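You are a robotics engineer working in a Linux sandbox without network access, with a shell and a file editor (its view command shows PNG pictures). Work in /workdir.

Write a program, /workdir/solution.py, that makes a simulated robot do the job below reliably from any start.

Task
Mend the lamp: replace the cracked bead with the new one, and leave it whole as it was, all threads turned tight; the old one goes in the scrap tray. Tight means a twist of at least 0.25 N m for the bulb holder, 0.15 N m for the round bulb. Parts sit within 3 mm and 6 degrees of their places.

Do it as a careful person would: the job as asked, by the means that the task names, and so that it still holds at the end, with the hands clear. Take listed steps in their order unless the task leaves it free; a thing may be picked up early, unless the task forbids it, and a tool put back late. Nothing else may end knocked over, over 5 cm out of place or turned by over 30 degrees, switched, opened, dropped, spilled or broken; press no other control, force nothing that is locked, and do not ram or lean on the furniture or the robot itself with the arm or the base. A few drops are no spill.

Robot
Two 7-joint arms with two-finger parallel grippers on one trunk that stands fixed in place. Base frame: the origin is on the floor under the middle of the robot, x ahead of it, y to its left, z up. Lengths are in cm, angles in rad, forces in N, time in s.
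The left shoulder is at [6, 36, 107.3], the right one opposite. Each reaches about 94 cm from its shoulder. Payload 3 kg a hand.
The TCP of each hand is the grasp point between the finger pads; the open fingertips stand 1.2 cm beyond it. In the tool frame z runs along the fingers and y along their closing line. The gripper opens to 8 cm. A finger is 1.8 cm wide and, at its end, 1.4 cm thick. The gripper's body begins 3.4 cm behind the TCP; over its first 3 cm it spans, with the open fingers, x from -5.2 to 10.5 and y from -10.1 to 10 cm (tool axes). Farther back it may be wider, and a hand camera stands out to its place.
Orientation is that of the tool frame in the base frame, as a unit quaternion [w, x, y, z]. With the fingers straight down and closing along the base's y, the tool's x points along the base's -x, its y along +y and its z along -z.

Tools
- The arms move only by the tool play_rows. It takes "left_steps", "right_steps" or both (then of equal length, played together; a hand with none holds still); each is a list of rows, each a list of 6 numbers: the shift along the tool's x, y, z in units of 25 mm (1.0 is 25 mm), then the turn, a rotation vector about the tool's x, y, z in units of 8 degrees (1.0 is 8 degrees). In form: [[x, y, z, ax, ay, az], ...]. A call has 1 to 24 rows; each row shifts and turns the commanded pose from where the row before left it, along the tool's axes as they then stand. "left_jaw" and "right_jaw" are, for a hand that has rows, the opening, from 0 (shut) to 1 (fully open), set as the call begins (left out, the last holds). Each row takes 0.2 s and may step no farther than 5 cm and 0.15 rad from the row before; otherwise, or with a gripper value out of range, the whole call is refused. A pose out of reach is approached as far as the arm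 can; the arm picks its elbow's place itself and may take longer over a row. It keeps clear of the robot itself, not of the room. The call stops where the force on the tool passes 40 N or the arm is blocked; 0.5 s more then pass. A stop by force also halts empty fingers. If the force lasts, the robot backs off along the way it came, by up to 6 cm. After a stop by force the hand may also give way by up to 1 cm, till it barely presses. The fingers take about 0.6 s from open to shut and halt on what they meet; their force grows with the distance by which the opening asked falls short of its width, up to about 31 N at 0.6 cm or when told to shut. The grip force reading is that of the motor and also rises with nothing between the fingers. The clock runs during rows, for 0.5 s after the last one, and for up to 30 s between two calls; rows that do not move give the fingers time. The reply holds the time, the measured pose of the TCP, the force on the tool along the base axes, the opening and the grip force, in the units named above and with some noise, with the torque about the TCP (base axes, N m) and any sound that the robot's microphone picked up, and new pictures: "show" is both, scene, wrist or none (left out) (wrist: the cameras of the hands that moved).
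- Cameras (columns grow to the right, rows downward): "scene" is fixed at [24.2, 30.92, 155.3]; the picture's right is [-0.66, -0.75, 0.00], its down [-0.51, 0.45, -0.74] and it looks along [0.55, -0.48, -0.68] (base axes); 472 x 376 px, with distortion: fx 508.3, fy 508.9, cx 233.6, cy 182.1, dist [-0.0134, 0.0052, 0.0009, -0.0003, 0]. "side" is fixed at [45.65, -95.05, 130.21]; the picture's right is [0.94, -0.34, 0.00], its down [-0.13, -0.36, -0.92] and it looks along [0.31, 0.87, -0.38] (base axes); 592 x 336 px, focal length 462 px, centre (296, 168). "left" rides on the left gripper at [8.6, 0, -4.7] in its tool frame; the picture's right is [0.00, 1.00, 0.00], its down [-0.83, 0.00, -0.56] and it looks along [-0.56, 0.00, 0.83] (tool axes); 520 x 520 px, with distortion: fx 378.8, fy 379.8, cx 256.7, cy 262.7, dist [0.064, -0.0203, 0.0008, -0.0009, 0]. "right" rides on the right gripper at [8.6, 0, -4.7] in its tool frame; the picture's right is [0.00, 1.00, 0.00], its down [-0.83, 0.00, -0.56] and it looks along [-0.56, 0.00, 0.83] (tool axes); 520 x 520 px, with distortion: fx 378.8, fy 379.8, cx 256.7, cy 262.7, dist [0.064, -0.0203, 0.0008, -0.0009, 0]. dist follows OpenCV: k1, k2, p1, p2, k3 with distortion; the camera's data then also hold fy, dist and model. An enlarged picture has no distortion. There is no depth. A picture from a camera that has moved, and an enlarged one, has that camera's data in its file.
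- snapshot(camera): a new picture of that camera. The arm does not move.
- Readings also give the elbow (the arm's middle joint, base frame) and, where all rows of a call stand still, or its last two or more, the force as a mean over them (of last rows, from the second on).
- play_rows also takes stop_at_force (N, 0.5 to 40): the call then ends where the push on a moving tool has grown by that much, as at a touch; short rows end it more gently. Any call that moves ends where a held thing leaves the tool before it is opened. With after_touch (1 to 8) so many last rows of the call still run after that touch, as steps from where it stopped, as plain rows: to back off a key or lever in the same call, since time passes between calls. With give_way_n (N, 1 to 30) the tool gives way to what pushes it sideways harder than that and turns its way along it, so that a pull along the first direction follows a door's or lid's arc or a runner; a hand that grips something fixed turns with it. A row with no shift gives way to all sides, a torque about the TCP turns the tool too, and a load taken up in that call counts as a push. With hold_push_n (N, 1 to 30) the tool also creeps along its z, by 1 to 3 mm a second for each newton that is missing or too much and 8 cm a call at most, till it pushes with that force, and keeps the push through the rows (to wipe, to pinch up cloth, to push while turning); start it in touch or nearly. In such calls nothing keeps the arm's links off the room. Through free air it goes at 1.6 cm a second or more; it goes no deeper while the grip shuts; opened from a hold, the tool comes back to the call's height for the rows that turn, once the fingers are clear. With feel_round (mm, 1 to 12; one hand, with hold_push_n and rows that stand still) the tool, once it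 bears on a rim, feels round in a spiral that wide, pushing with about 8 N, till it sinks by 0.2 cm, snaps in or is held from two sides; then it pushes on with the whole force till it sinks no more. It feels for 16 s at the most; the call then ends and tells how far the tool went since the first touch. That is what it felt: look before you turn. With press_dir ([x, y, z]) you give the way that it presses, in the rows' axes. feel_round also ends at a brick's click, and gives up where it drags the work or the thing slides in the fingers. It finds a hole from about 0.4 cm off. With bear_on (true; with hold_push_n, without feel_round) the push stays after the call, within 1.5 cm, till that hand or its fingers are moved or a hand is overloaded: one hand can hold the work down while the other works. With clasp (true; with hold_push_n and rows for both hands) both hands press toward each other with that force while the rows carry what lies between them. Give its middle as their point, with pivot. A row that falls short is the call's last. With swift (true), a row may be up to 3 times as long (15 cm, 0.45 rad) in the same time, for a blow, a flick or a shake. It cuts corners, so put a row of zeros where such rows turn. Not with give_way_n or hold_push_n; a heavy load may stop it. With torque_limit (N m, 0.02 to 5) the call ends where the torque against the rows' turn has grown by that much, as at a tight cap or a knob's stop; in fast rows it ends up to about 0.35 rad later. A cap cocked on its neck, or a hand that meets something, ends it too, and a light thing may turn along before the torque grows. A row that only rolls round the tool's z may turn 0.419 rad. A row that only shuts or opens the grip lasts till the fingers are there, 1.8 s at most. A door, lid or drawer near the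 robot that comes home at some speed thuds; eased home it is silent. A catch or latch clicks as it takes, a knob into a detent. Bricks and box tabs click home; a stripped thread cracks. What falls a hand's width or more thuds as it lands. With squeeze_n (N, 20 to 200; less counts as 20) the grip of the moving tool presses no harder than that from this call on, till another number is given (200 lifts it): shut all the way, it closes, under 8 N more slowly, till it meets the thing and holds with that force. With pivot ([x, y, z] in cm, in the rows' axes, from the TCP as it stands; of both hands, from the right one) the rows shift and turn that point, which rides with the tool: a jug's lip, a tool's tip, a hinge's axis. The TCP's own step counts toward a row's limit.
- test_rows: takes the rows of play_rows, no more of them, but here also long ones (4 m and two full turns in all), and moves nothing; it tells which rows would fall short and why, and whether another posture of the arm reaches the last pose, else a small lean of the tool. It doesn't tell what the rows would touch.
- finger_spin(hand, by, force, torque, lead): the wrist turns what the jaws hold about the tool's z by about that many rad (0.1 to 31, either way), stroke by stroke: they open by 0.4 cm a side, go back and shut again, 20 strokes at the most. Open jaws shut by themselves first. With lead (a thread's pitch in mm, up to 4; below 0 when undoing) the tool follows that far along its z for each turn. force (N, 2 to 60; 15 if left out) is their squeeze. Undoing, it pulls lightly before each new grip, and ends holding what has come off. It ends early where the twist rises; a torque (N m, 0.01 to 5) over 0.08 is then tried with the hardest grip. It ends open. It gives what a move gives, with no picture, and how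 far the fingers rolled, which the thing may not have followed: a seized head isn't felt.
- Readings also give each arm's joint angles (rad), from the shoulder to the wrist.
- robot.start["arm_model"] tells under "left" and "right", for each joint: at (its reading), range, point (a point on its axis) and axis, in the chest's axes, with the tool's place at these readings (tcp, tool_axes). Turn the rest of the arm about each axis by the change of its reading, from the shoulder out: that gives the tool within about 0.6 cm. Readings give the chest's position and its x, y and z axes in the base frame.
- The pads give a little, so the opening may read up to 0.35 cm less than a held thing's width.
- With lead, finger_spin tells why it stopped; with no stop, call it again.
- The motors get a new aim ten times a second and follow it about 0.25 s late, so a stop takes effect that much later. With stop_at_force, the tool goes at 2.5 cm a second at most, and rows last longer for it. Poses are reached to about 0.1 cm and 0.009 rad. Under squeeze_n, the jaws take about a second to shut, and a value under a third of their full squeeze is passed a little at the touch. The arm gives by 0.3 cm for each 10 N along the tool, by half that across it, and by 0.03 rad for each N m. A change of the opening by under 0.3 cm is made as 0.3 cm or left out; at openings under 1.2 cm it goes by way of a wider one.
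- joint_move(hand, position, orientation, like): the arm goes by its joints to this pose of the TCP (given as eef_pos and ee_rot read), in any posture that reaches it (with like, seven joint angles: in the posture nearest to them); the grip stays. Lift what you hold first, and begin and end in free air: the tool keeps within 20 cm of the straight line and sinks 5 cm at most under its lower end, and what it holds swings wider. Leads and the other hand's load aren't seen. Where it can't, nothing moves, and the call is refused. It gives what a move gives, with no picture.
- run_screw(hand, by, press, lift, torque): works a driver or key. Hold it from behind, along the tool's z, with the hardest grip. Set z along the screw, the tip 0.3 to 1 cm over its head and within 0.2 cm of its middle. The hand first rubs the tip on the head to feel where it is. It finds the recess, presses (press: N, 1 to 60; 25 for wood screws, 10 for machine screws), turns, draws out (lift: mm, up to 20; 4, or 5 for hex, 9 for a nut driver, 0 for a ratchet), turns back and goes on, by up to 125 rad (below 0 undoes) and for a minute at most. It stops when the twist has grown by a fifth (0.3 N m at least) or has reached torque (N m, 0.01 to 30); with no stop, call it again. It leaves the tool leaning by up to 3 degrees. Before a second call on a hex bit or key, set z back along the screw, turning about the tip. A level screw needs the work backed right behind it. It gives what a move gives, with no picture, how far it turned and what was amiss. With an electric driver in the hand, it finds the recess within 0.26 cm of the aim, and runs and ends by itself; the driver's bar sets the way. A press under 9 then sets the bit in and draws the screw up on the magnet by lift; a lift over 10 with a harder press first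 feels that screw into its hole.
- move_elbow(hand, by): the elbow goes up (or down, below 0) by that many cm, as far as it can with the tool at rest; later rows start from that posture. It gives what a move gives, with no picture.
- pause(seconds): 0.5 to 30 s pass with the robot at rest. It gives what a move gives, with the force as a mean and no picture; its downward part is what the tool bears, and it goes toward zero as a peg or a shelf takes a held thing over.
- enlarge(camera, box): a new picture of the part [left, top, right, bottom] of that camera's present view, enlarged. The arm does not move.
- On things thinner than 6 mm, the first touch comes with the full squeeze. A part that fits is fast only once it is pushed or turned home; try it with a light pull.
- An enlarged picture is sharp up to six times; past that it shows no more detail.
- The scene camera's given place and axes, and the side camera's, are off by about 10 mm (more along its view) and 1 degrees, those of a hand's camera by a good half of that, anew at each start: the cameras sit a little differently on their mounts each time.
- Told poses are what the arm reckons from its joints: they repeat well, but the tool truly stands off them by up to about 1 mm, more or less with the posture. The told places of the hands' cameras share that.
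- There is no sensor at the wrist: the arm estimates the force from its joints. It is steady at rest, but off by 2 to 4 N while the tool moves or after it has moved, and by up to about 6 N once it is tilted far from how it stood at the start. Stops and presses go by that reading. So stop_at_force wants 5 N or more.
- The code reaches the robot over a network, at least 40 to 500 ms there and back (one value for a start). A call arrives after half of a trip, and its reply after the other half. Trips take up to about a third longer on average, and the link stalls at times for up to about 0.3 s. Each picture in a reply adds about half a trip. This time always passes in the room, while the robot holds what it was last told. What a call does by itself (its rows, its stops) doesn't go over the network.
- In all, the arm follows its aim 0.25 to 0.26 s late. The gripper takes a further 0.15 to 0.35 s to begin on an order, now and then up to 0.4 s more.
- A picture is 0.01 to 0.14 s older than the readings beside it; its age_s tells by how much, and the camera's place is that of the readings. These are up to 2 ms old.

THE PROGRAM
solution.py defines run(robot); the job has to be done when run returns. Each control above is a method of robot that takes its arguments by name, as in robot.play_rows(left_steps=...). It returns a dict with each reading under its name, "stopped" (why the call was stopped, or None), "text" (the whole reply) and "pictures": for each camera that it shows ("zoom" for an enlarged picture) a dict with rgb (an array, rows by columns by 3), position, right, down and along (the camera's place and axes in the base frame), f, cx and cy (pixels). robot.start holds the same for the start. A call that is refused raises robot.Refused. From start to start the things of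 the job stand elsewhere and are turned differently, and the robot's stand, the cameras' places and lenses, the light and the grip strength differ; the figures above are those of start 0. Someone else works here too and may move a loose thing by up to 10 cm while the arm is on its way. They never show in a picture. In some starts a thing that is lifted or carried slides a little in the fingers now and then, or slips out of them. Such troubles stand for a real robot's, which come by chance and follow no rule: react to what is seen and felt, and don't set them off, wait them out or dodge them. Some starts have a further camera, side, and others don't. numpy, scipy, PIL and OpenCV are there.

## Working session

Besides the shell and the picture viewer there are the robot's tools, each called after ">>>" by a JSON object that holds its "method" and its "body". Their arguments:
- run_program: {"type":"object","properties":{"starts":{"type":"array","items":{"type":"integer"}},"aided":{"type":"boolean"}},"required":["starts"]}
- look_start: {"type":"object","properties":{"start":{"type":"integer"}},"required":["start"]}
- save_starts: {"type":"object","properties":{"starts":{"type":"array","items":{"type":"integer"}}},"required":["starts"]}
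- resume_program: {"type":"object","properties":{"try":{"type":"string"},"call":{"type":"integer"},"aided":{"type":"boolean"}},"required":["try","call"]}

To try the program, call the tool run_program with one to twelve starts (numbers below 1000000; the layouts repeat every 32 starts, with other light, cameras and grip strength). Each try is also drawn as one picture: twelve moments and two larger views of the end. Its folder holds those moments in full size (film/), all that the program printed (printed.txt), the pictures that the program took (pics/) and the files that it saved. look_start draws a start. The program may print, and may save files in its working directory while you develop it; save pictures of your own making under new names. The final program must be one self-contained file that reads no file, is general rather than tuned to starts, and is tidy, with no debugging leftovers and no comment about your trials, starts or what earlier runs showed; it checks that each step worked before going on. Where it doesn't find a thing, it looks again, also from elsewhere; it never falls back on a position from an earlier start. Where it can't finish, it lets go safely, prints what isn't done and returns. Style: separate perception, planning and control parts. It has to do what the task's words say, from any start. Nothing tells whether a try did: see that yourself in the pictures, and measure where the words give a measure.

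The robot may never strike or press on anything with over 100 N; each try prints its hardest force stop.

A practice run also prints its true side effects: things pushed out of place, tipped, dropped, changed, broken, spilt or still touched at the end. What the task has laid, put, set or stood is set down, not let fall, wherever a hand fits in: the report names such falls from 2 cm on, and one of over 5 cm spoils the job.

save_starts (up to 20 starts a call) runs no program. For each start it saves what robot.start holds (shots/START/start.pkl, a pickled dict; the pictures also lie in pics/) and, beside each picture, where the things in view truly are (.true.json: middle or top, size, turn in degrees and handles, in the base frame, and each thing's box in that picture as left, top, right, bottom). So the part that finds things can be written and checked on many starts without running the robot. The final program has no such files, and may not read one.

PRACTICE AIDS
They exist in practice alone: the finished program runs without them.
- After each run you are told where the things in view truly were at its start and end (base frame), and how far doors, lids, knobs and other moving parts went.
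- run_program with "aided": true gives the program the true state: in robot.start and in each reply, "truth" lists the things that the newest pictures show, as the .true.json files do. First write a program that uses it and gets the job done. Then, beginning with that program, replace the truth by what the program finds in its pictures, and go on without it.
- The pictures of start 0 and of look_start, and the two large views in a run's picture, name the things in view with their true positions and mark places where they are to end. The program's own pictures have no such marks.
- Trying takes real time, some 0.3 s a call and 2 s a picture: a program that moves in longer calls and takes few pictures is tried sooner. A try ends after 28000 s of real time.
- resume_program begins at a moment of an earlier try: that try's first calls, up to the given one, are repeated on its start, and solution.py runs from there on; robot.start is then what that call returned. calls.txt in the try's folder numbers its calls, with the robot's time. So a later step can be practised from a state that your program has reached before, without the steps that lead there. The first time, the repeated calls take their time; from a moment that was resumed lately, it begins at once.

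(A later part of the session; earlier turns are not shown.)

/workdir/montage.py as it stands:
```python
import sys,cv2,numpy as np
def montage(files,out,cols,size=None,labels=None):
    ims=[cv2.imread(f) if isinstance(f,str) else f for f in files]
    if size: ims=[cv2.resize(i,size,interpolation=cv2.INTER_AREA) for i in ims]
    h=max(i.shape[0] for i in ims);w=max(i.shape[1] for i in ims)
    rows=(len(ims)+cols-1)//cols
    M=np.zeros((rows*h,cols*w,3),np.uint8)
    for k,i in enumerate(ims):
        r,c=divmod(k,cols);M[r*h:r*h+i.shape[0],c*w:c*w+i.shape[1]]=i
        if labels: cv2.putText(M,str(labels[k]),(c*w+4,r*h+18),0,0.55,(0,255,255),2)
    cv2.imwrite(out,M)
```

View /workdir/view/a.png

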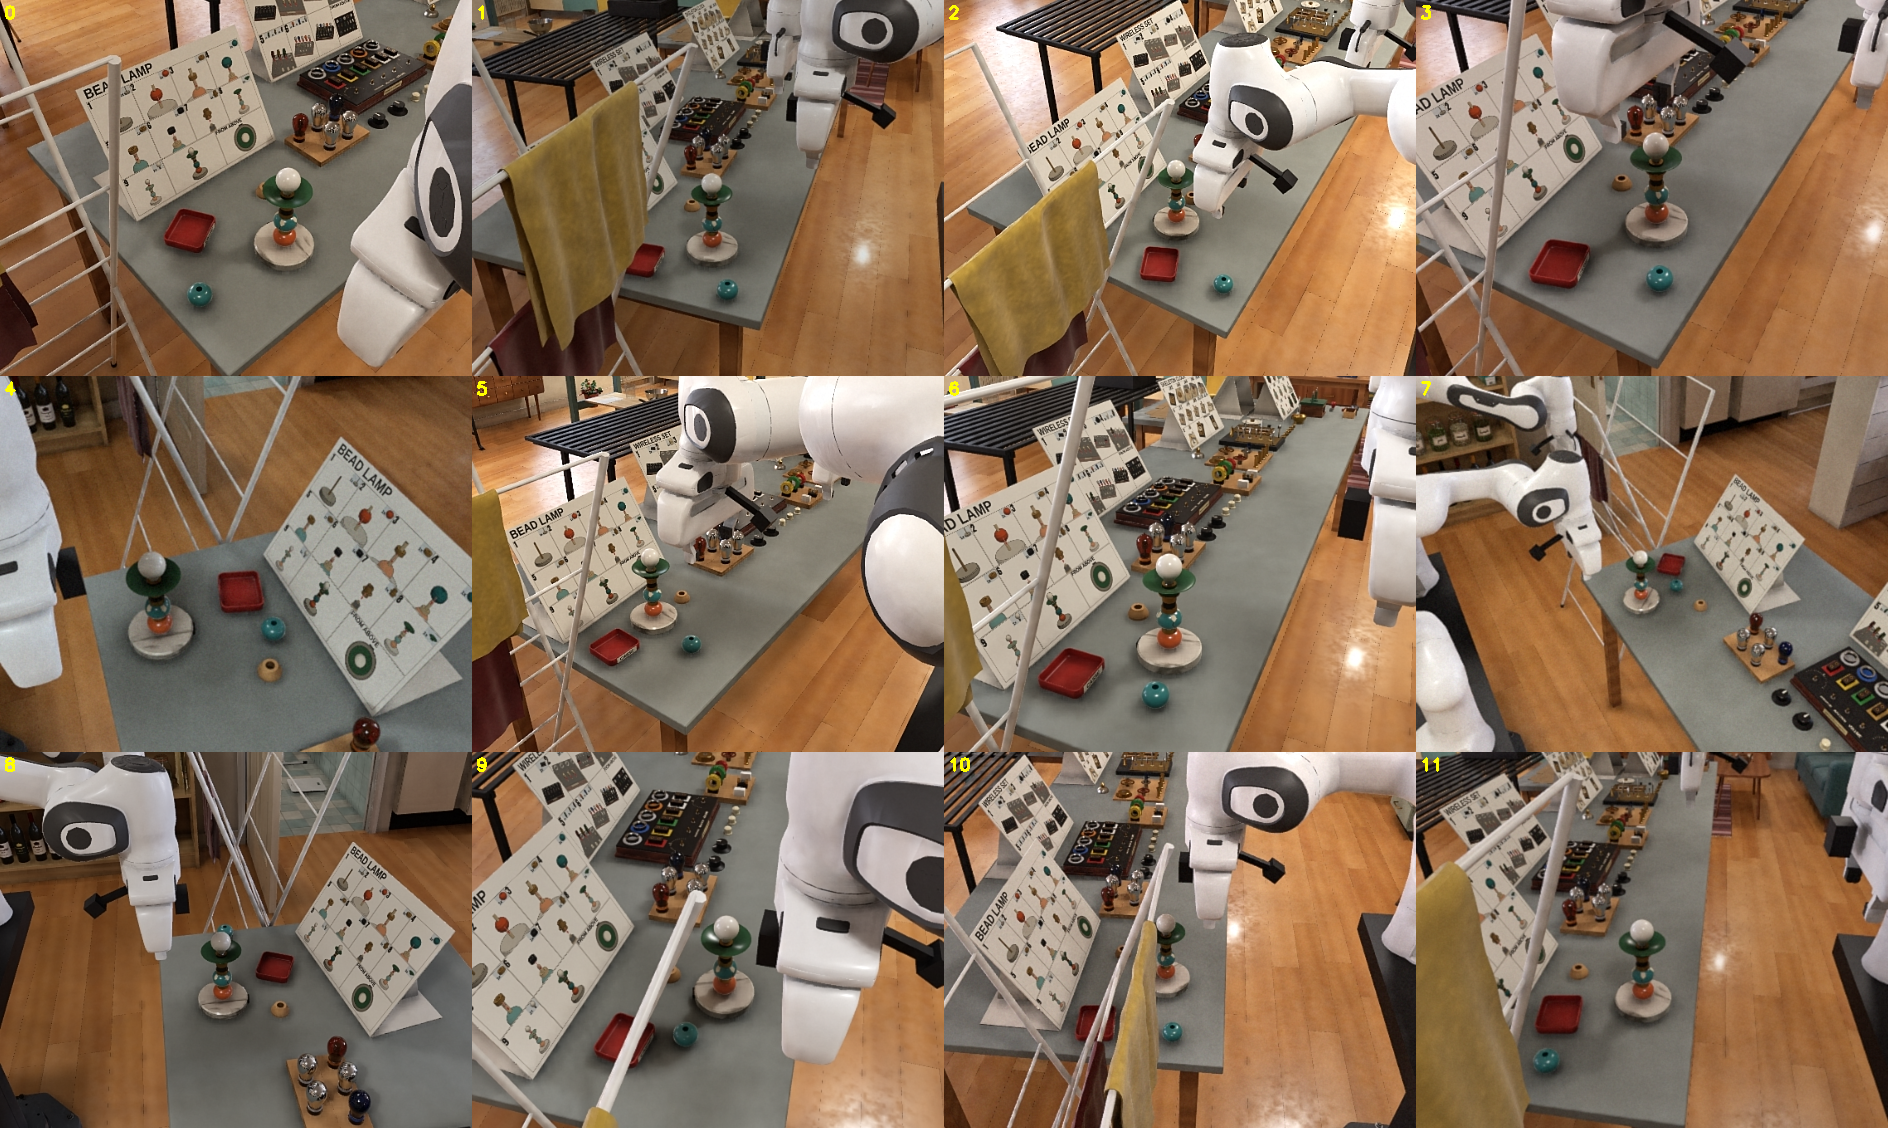

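View /workdir/view/b.png

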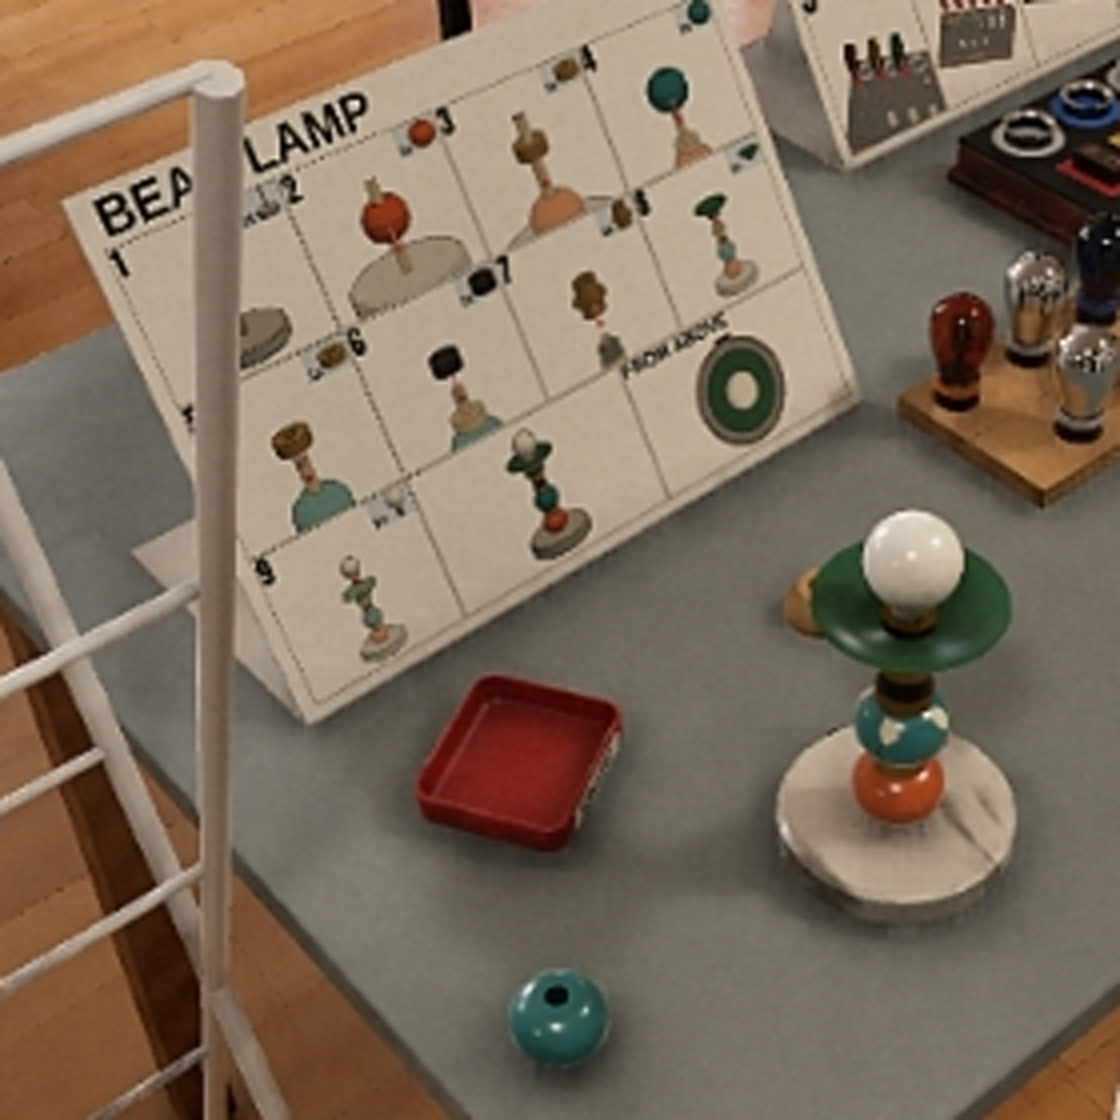

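```bash
cd /workdir; python3 -c "
from montage import *
montage([f'shots/{s}/pics/000_scene.png' for s in range(12,32)],'view/a.png',5,size=(378,301),labels=range(12,32))
montage([f'shots/{s}/pics/000_{c}.png' for s in range(12) for c in ('right','left')],'view/b.png',6,size=(320,320),labels=[f'{s}{c}' for s in range(12) for c in 'RL'])
"
```

```text
(no output)
```

View /workdir/view/a.png

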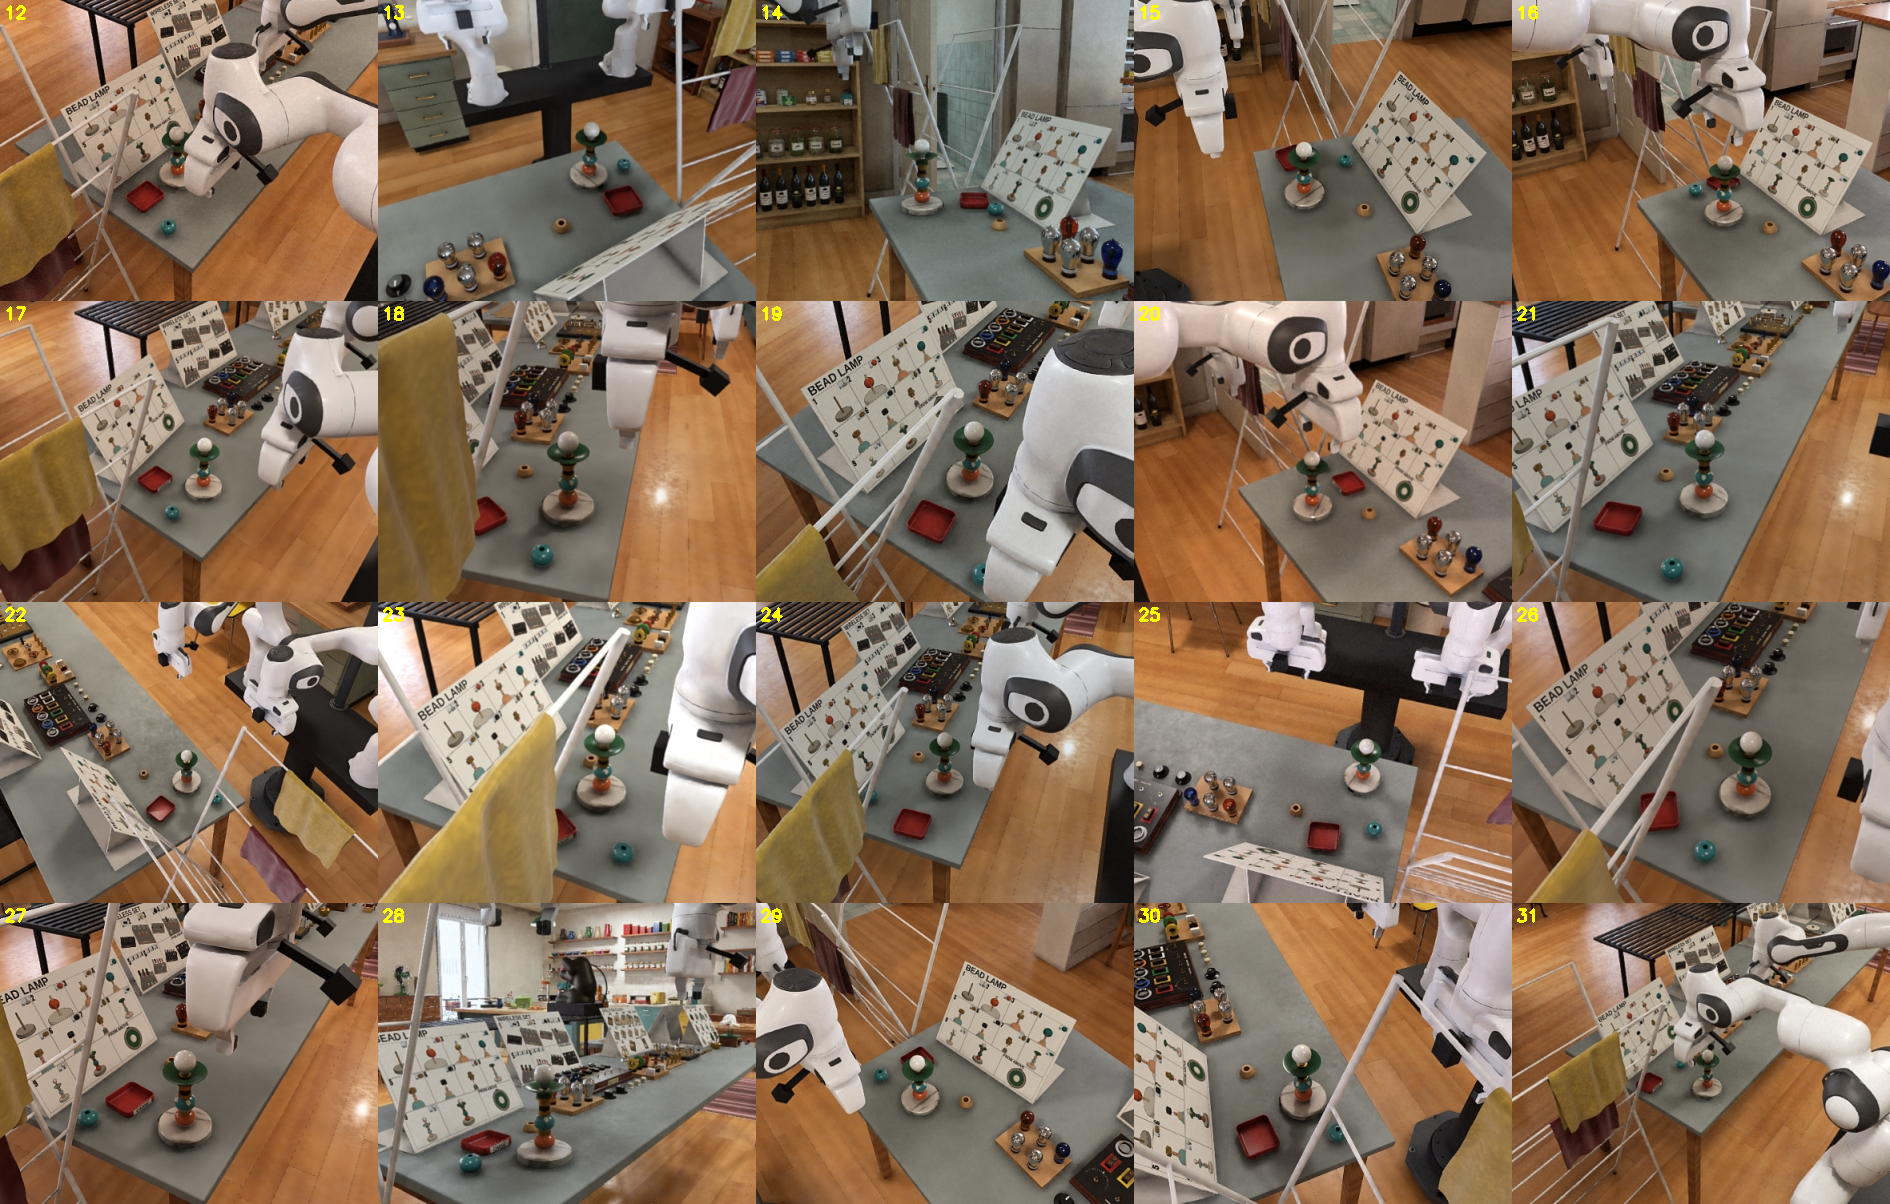

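View /workdir/view/b.png

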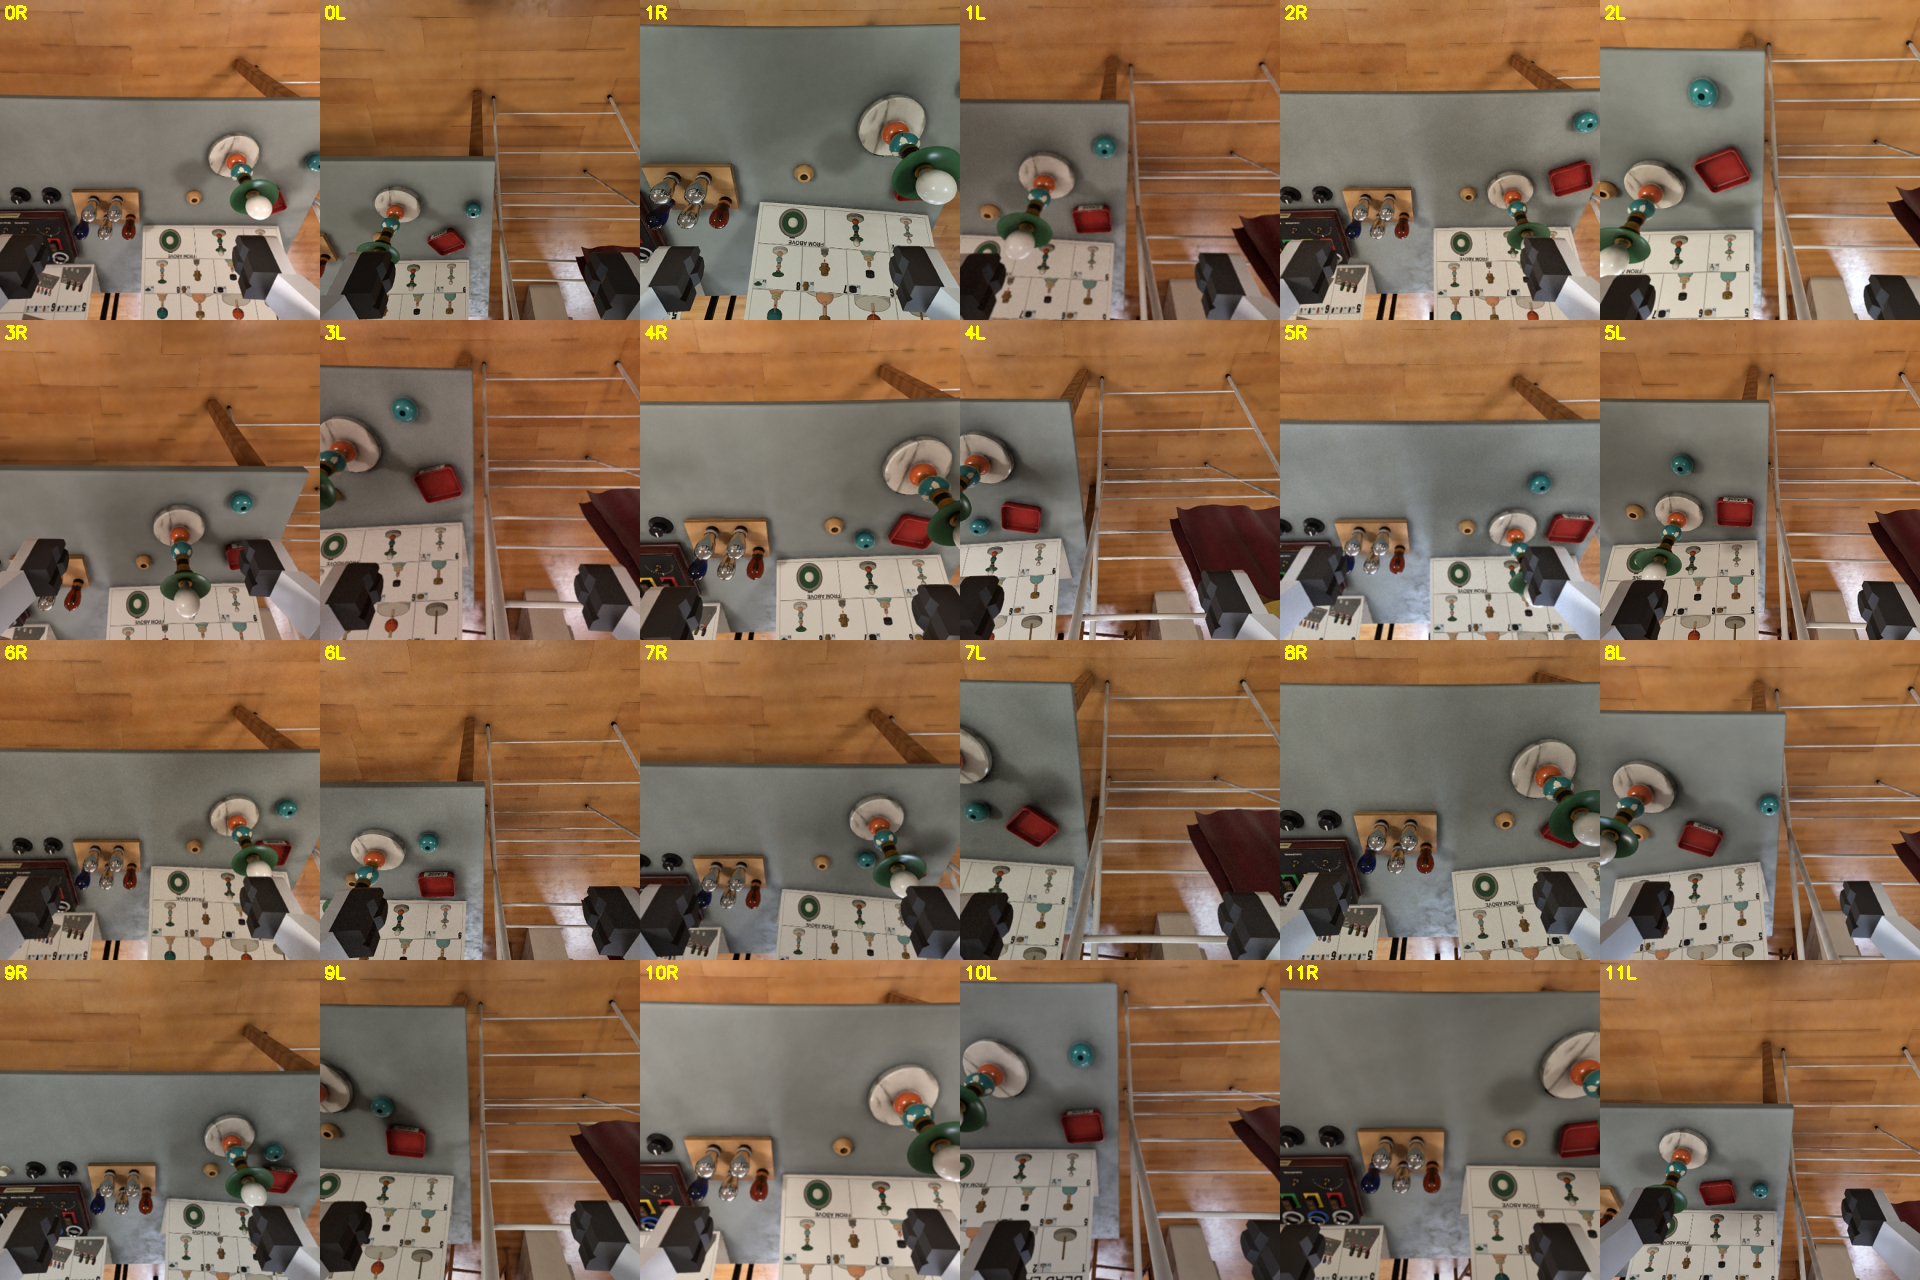

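```bash
cd /workdir; mkdir -p dev; cat > dev/base.py <<'E'
import numpy as np, cv2, pickle, time
from scipy.spatial.transform import Rotation as Rot
np.set_printoptions(precision=3,suppress=True,linewidth=200)
def quat2R(q): return Rot.from_quat([q[1],q[2],q[3],q[0]]).as_matrix()
def R2quat(R):
    q=Rot.from_matrix(R).as_quat(); return [q[3],q[0],q[1],q[2]]
DOWN=np.diag([-1.,1,-1])
def Rz(a): return Rot.from_euler('z',a).as_matrix()
def Ry(a): return Rot.from_euler('y',a).as_matrix()
def ori(yaw=0,pitch=0,roll=0):
    "yaw about vertical (deg); pitch>0: fingers point away along the heading"
    return Rz(np.radians(yaw))@Ry(-np.radians(pitch))@DOWN@Rz(np.radians(roll))
class Bot:
    def __init__(s,robot):
        s.r=robot; s.last=robot.start; s.n=0
    def pose(s,h): return np.array(s.last[h+'_eef_pos'],float),quat2R(s.last[h+'_ee_rot'])
    def call(s,name,**k):
        o=getattr(s.r,name)(**k); s.n+=1
        if 'left_eef_pos' in o: s.last=o
        return o
    def rows(s,p0,R0,p1,R1,step=3.0,ang=0.12,n=None):
        rv=Rot.from_matrix(R0.T@R1).as_rotvec()
        n=n or max(1,int(np.ceil(max(np.linalg.norm(p1-p0)/step,np.linalg.norm(rv)/ang))))
        out=[];R=R0
        for i in range(n):
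            out.append(list(R.T@(p1-p0)/n/2.5)+list(rv/n/np.radians(8)))
            R=R@Rot.from_rotvec(rv/n).as_matrix()
        return [[float(x) for x in r] for r in out]
    def move(s,h,p,R=None,jaw=None,step=3.0,ang=0.12,**k):
        p0,R0=s.pose(h); R=R0 if R is None else R
        rows=s.rows(p0,R0,np.array(p,float),R,step,ang)
        while rows:
            a={h+'_steps':rows[:24]}; rows=rows[24:]
            if jaw is not None: a[h+'_jaw']=jaw
            o=s.call('play_rows',**a,**k)
            if o['stopped']: print('STOPPED',o['stopped']); break
        q,Q=s.pose(h)
        print(f"[{s.n}] t={o['time']:.1f} move {h} ->",np.array(p),'err',q-p,'ang',round(np.degrees(Rot.from_matrix(Q.T@R).magnitude()),2),'F',o[h+'_wrist_force'],'w',o[h+'_width'],o[h+'_grip_force'])
        return o
    def look(s,h,target,dist,yaw,pitch):
        R=ori(yaw,pitch); cam=np.array([8.6,0,-4.7]); al=np.array([-.56,0,.83])
        p=np.array(target)-R@(cam+dist*al)
        return s.move(h,p,R)
def thing(o,name):
    t=o['truth']; t=t['things'] if isinstance(t,dict) else t
    return [x for x in t if x['name']==name]
E
cat > dev/e1.py <<'E'
def run(robot):
    b=Bot(robot)
    print(type(robot.start['truth']), str(robot.start['truth'])[:300])
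    print([m for m in dir(robot) if not m.startswith('_')])
    L=np.array([70.6,-19.6])
    b.move('left',[33,20,117],ori())
    o=b.look('right',[*L,88],28,0,0); print(o['text'])
    o=b.call('snapshot',camera='right'); print(o.keys(),o['text'])
    o=b.look('right',[*L,86],24,0,50)
    o=b.call('snapshot',camera='right')
    o=b.call('enlarge',camera='right',box=[160,240,360,440]); print(o['text'],{k:(v if k!='rgb' else v.shape) for k,v in o['pictures']['zoom'].items()})
    o=b.call('enlarge',camera='right',box=[160,100,360,300])
    o=b.look('right',[*L,88],22,0,25)
    o=b.call('enlarge',camera='right',box=[160,180,360,380])
    b.move('right',[65,-33,105],ori())
    o=b.look('right',[85,-33,75],24,0,10)
    o=b.call('snapshot',camera='right')
    o=b.call('enlarge',camera='right',box=[200,200,320,320])
    b.move('right',[75,-25,108],ori(0,20))
    o=b.look('right',[100,-20,85],45,0,20)
    o=b.call('snapshot',camera='right')
    o=b.call('enlarge',camera='right',box=[60,120,260,420])
    o=b.call('enlarge',camera='right',box=[260,120,460,420])
E
cat dev/base.py dev/e1.py > solution.py
```

```text
(no output)
```

>>> {"method": "run_program", "body": {"starts": [0], "aided": true}}

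```text
start 0: the program ran to its end; ended at 24 s after 18 calls; force stops 0; side effects: none; picture: runs/003_start0/film.png
truly, at the start (base frame, cm): marble lamp foot middle [70.8, -19.7, 80.5], turned -109.0 degrees; orange bead middle [70.6, -19.6, 77.9], turned -109.0 degrees; brass ring middle [70.6, -19.6, 80.1], turned -109.0 degrees; new bead middle [71.9, 0.8, 75.7], turned 101.0 degrees; brass ring middle [70.6, -19.6, 84.5], turned -109.0 degrees; black collar middle [70.6, -19.6, 85.6], turned -109.0 degrees; green enamel shade middle [70.6, -19.6, 89.1], turned -109.0 degrees; bulb holder middle [70.6, -19.6, 87.9], turned -109.0 degrees; round bulb middle [70.6, -19.6, 91.5], turned -109.0 degrees; cracked bead middle [70.6, -19.6, 82.3], turned -109.0 degrees; scrap top [86.3, -7.6, 74.4], turned -60.0 degrees
truly, at the end (base frame, cm): marble lamp foot middle [70.8, -19.7, 80.5], turned -109.0 degrees; orange bead middle [70.6, -19.6, 77.9], turned -109.0 degrees; brass ring middle [70.6, -19.6, 80.1], turned -109.0 degrees; new bead middle [71.9, 0.8, 75.7], turned 101.0 degrees; brass ring middle [70.6, -19.6, 84.5], turned -109.0 degrees; black collar middle [70.6, -19.6, 85.6], turned -109.0 degrees; green enamel shade middle [70.6, -19.6, 89.1], turned -109.0 degrees; bulb holder middle [70.6, -19.6, 87.9], turned -109.0 degrees; round bulb middle [70.6, -19.6, 91.5], turned -109.0 degrees; cracked bead middle [70.6, -19.6, 82.3], turned -109.0 degrees; scrap top [86.3, -7.6, 74.4], turned -60.0 degrees; bulb stand middle [85.0, -28.0, 75.0], turned -90.0 degrees; scrap tray middle [86.3, -7.6, 75.1], turned -60.0 degrees; drying tea towel middle [68.9, 39.8, 118.6], its own corners [[69.4, 28.9, 106.8], [69.6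, 50.9, 108.5], [68.3, 49.8, 107.4], [68.7, 27.9, 109.3]], 6% lying open; lamp leaflet middle [106.5, -21.8, 87.3], turned -89.0 degrees; silver valve middle [85.2, -49.7, 79.1], turned -90.0 degrees
<class 'list'> [{'name': 'marble lamp foot', 'centre': [70.8, -19.7, 80.5], 'size': [12.0, 12.4, 13.1], 'yaw': -109.0, 'tilt': 0, 'foot_top_z': [74.0, 87.1]}, {'name': 'orange bead', 'centre': [70.6, -19.6, 77.9], 'size': [4.6, 4.6, 3.4], 'yaw': -109.0, 'tilt': 0, 'foot_top_z': [76.2, 79.6]}, {'name': 'brass ring'
['Refused', 'start']
[1] t=1.9 move left -> [ 33  20 117] err [0.03 0.05 0.01] ang 0.28 F [0.0, -2.3, 0.0] w 8.0 0.0
[2] t=4.7 move right -> [ 63.52 -19.6  106.54] err [-0.01  0.05  0.08] ang 0.16 F [-0.3, -0.1, 0.7] w 8.0 0.1
time: 4.7
left_eef_pos: [33.01, 20.03, 117.02]
left_ee_rot: [0.0, 0.001, 1.0, 0.0]
left_wrist_force: [0.8, -0.5, 1.0]
left_moment: [0.06, -0.09, 0.11]
left_width: 8.0
left_grip_force: 0.0
left_joint angles: [0.602, -0.789, -0.051, 2.513, -0.037, 1.419, 0.571]
left_elbow: [-7.5, 45.81, 135.41]
right_eef_pos: [63.51, -19.55, 106.62]
right_ee_rot: [-0.001, 0.0, 1.0, -0.001]
right_wrist_force: [-0.3, -0.1, 0.7]
right_moment: [-0.09, -0.14, 0.13]
right_width: 8.0
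right_grip_force: 0.1
right_joint angles: [0.113, 0.159, 0.175, 1.881, -0.033, 1.107, 0.302]
right_elbow: [18.79, -33.1, 137.2]
right joints allow a turn about the tool's z of: [1.745, -4.014]
chest position: [-0.02, -0.01, 107.31]
chest axes: [[1.0, 0.0, 0.0002], [0.0, 1.0, 0.0001], [-0.0002, -0.0001, 1.0]]
dict_keys(['stopped', 'text', 'taken', 'truth', 'pictures']) taken
[4] t=10.2 move right -> [ 55.83  -19.6    92.076] err [ 0.     0.01  -0.066] ang 0.2 F [1.6, 0.4, 1.0] w 8.0 0.0
2.61 times; it has an f, cx and cy of its own {'position': array([ 46.67, -19.64,  88.53]), 'right': array([ 0.001,  1.   , -0.001]), 'down': array([0.103, 0.001, 0.995]), 'along': array([ 0.995, -0.001, -0.103]), 'f': 989.3, 'cx': 251.2, 'cy': 61.6, 'age_s': 0.017, 'rgb': (520, 520, 3)}
[8] t=13.2 move right -> [ 61.498 -19.6    98.717] err [0.022 0.01  0.063] ang 0.23 F [0.4, 1.3, -0.2] w 8.0 0.0
[10] t=15.8 move right -> [ 65 -33 105] err [ 0.04  0.07 -0.09] ang 0.23 F [1.2, 0.6, -0.7] w 8.0 0.1
[11] t=18.1 move right -> [ 77.591 -33.     89.148] err [-0.071 -0.01  -0.018] ang 0.36 F [0.1, -0.4, 0.5] w 8.0 0.0
[14] t=21.2 move right -> [ 75 -25 108] err [ 0.08  0.   -0.03] ang 0.35 F [0.8, -0.7, -1.0] w 8.0 0.0
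[15] t=22.4 move right -> [ 73.234 -20.    110.003] err [-0.094  0.04   0.047] ang 0.14 F [1.1, 0.9, -0.7] w 8.0 0.1
```

```bash
cd /workdir; ls runs/003_start0 runs/003_start0/pics runs/003_start0/film; cat runs/003_start0/calls.txt | cut -c1-200; python3 -c "
from montage import *
import glob
fs=sorted(f for f in glob.glob('runs/003_start0/pics/*.png') if not f.split('/')[-1].startswith('000'))
print(fs)
montage(fs,'view/a.png',4,labels=[f.split('/')[-1] for f in fs])
"
```

```text
runs/003_start0:
calls.txt
film
film.png
pics
printed.txt
solution.py

runs/003_start0/film:
00_0s.png
01_0s.png
02_5s.png
03_5s.png
04_10s.png
05_10s.png
06_16s.png
07_16s.png
08_21s.png
09_21s.png
10_24s.png
11_24s.png

runs/003_start0/pics:
000_left.json
000_left.png
000_right.json
000_right.png
000_scene.json
000_scene.png
000_side.json
000_side.png
003_right.json
003_right.png
007_right.json
007_right.png
008_zoom.json
008_zoom.png
009_zoom.json
009_zoom.png
011_zoom.json
011_zoom.png
015_right.json
015_right.png
016_zoom.json
016_zoom.png
020_right.json
020_right.png
021_zoom.json
021_zoom.png
022_zoom.json
022_zoom.png
1 1.9 s play_rows
2 4.7 s play_rows
3 5.0 s snapshot
4 10.2 s play_rows
5 10.4 s snapshot
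6 10.9 s enlarge
7 11.3 s enlarge
8 13.2 s play_rows
9 13.6 s enlarge
10 15.8 s play_rows
11 18.1 s play_rows
12 18.4 s snapshot
13 18.8 s enlarge
14 21.2 s play_rows
15 22.4 s play_rows
16 22.7 s snapshot
17 23.2 s enlarge
18 23.6 s enlarge
['runs/003_start0/pics/003_right.png', 'runs/003_start0/pics/007_right.png', 'runs/003_start0/pics/008_zoom.png', 'runs/003_start0/pics/009_zoom.png', 'runs/003_start0/pics/011_zoom.png', 'runs/003_start0/pics/015_right.png', 'runs/003_start0/pics/016_zoom.png', 'runs/003_start0/pics/020_right.png', 'runs/003_start0/pics/021_zoom.png', 'runs/003_start0/pics/022_zoom.png']
```

View /workdir/view/a.png

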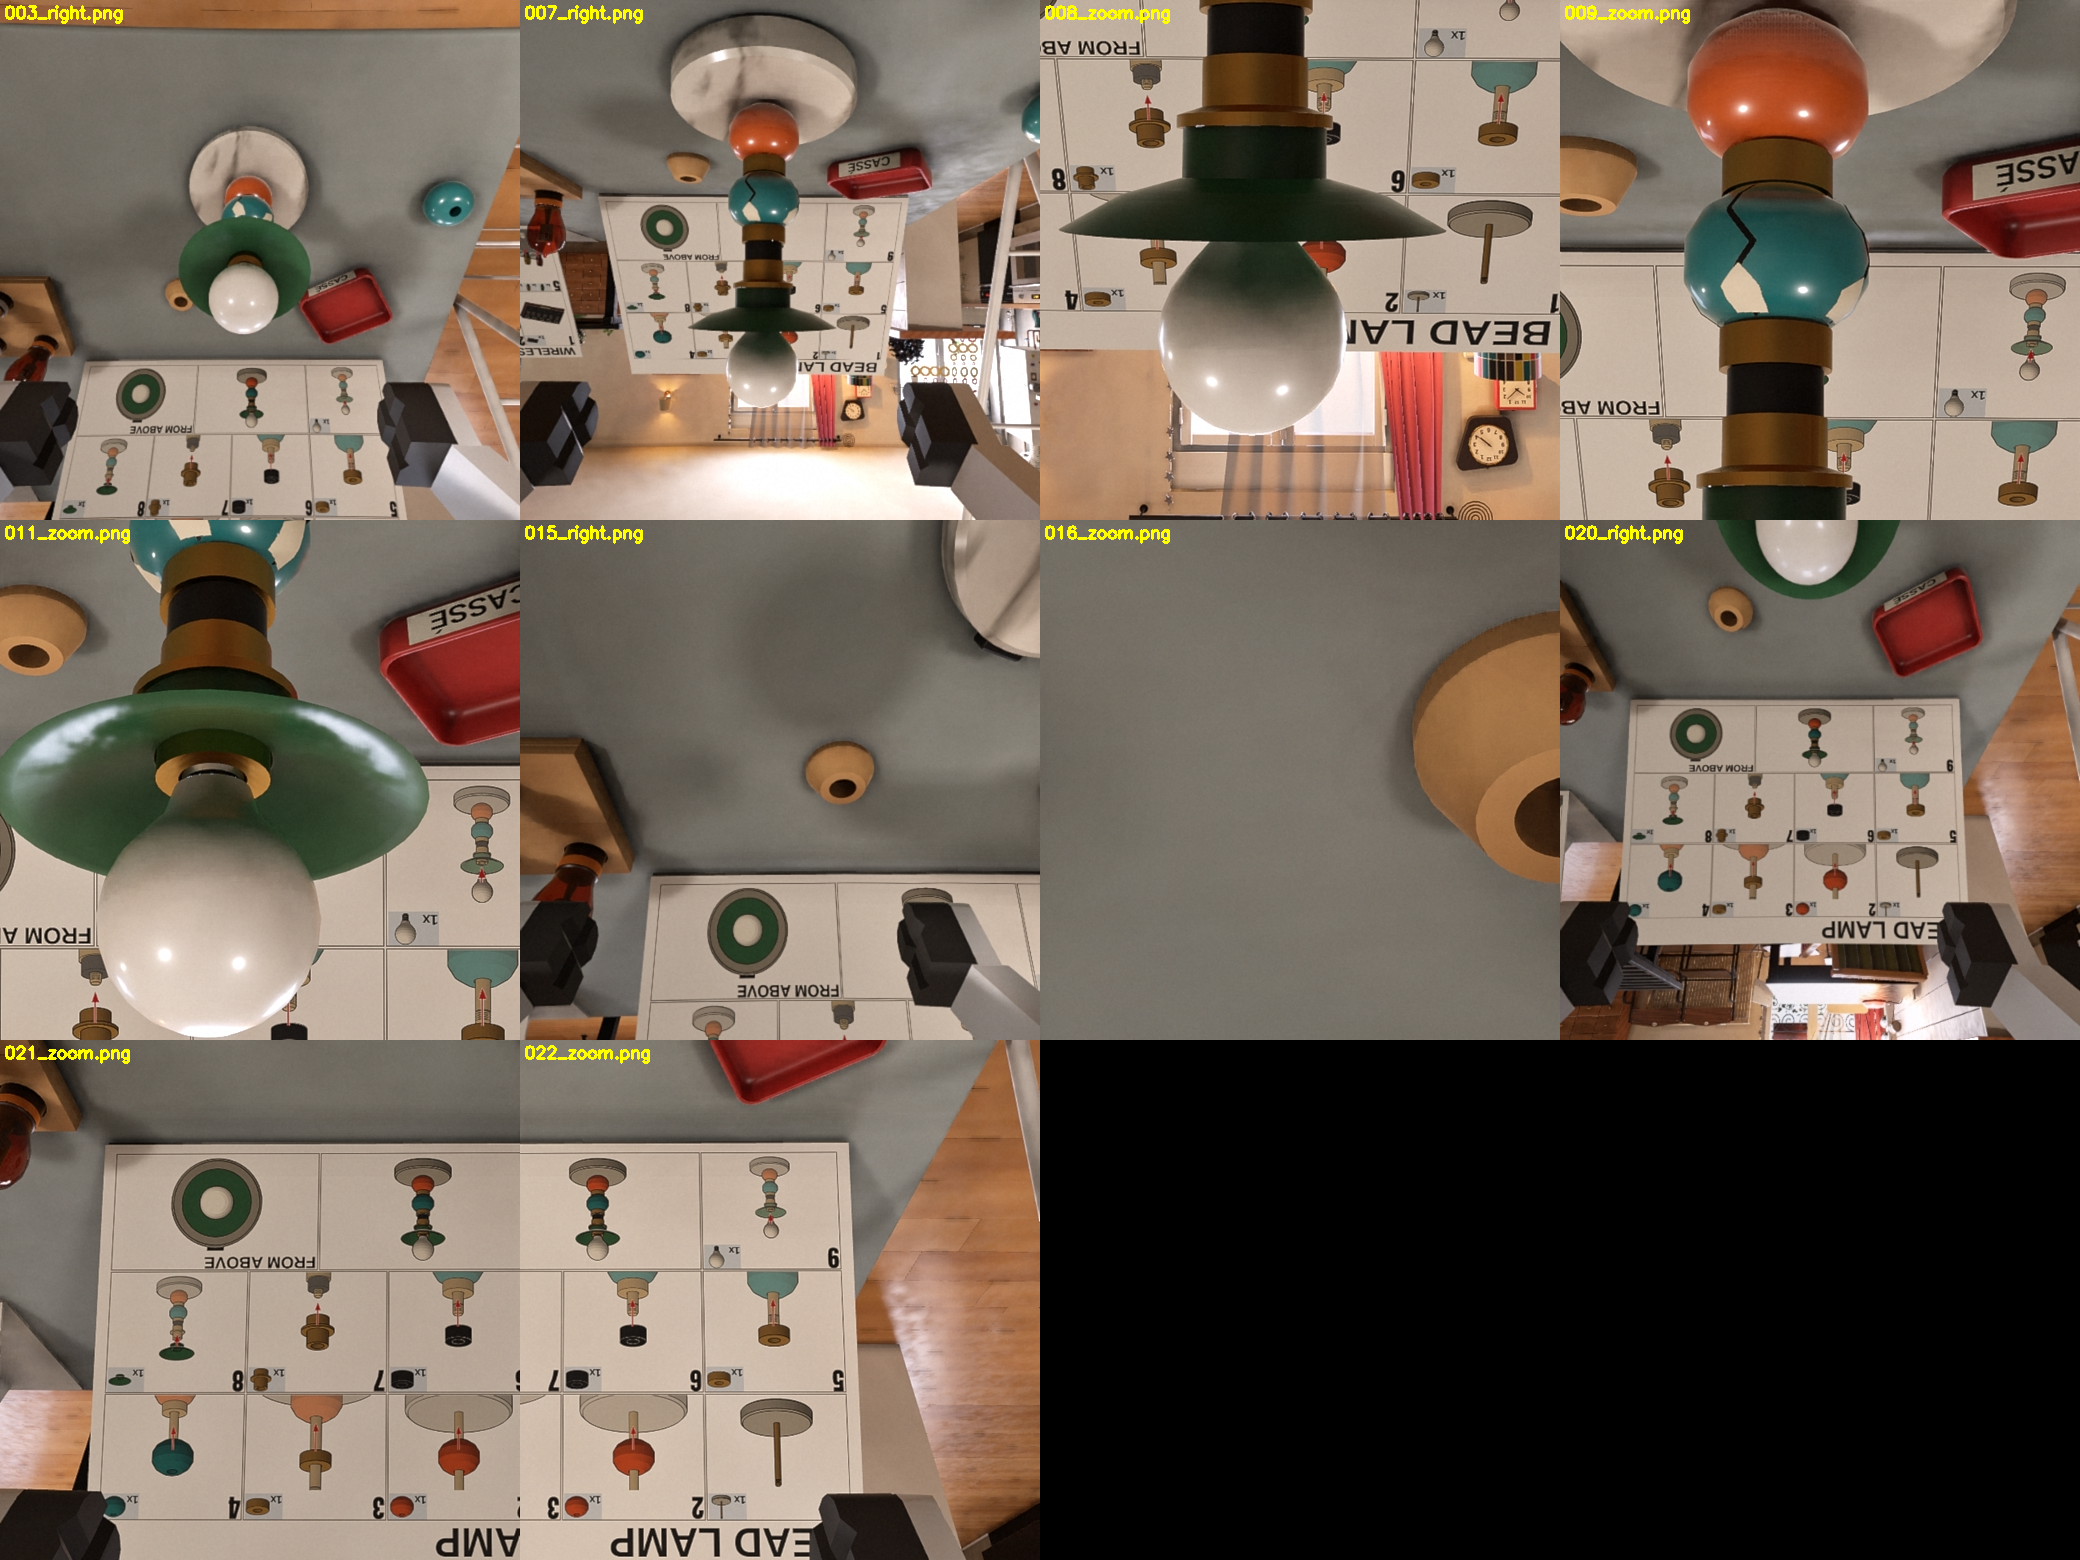

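```bash
cd /workdir; cat >> dev/base.py <<'E'
NAMES=['marble lamp foot','round bulb','green enamel shade','bulb holder','black collar','brass ring','cracked bead','new bead','bulb stand']
def tr(o,*names):
    for t in o.get('truth',[]):
        if any(n in t['name'] for n in names): print('    T',t['name'],t.get('centre',t.get('top')),'yaw',t.get('yaw'),'tilt',t.get('tilt'),t.get('foot_top_z'))
def brief(o,h):
    ls=[l for l in o['text'].split('\n') if not l.startswith(('left' if h=='right' else 'right','chest')) and 'elbow' not in l]
    print('   ',' | '.join(ls)); print('    extra keys',{k:v for k,v in o.items() if not k.startswith(('left','right','chest')) and k not in('text','pictures','truth','time')})
E
cat > dev/e2.py <<'E'
def run(robot):
    b=Bot(robot)
    L=np.array([70.6,-19.6])
    b.move('left',[33,20,117],ori())
    b.move('right',[*L,102],ori())
    o=b.move('right',[*L,92.9],ori(),jaw=0.8,show='wrist')
    tr(o,'round','foot','holder')
    for i in range(8):
        o=b.call('finger_spin',hand='right',by=-3.14,force=15,lead=-2.0)
        brief(o,'right')
        o=b.call('snapshot',camera='scene'); tr(o,'round','foot','holder')
        if b.last['right_width']<4.7: break
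    o=b.call('snapshot',camera='right')
E
cat dev/base.py dev/e2.py > solution.py
```

```text
(no output)
```

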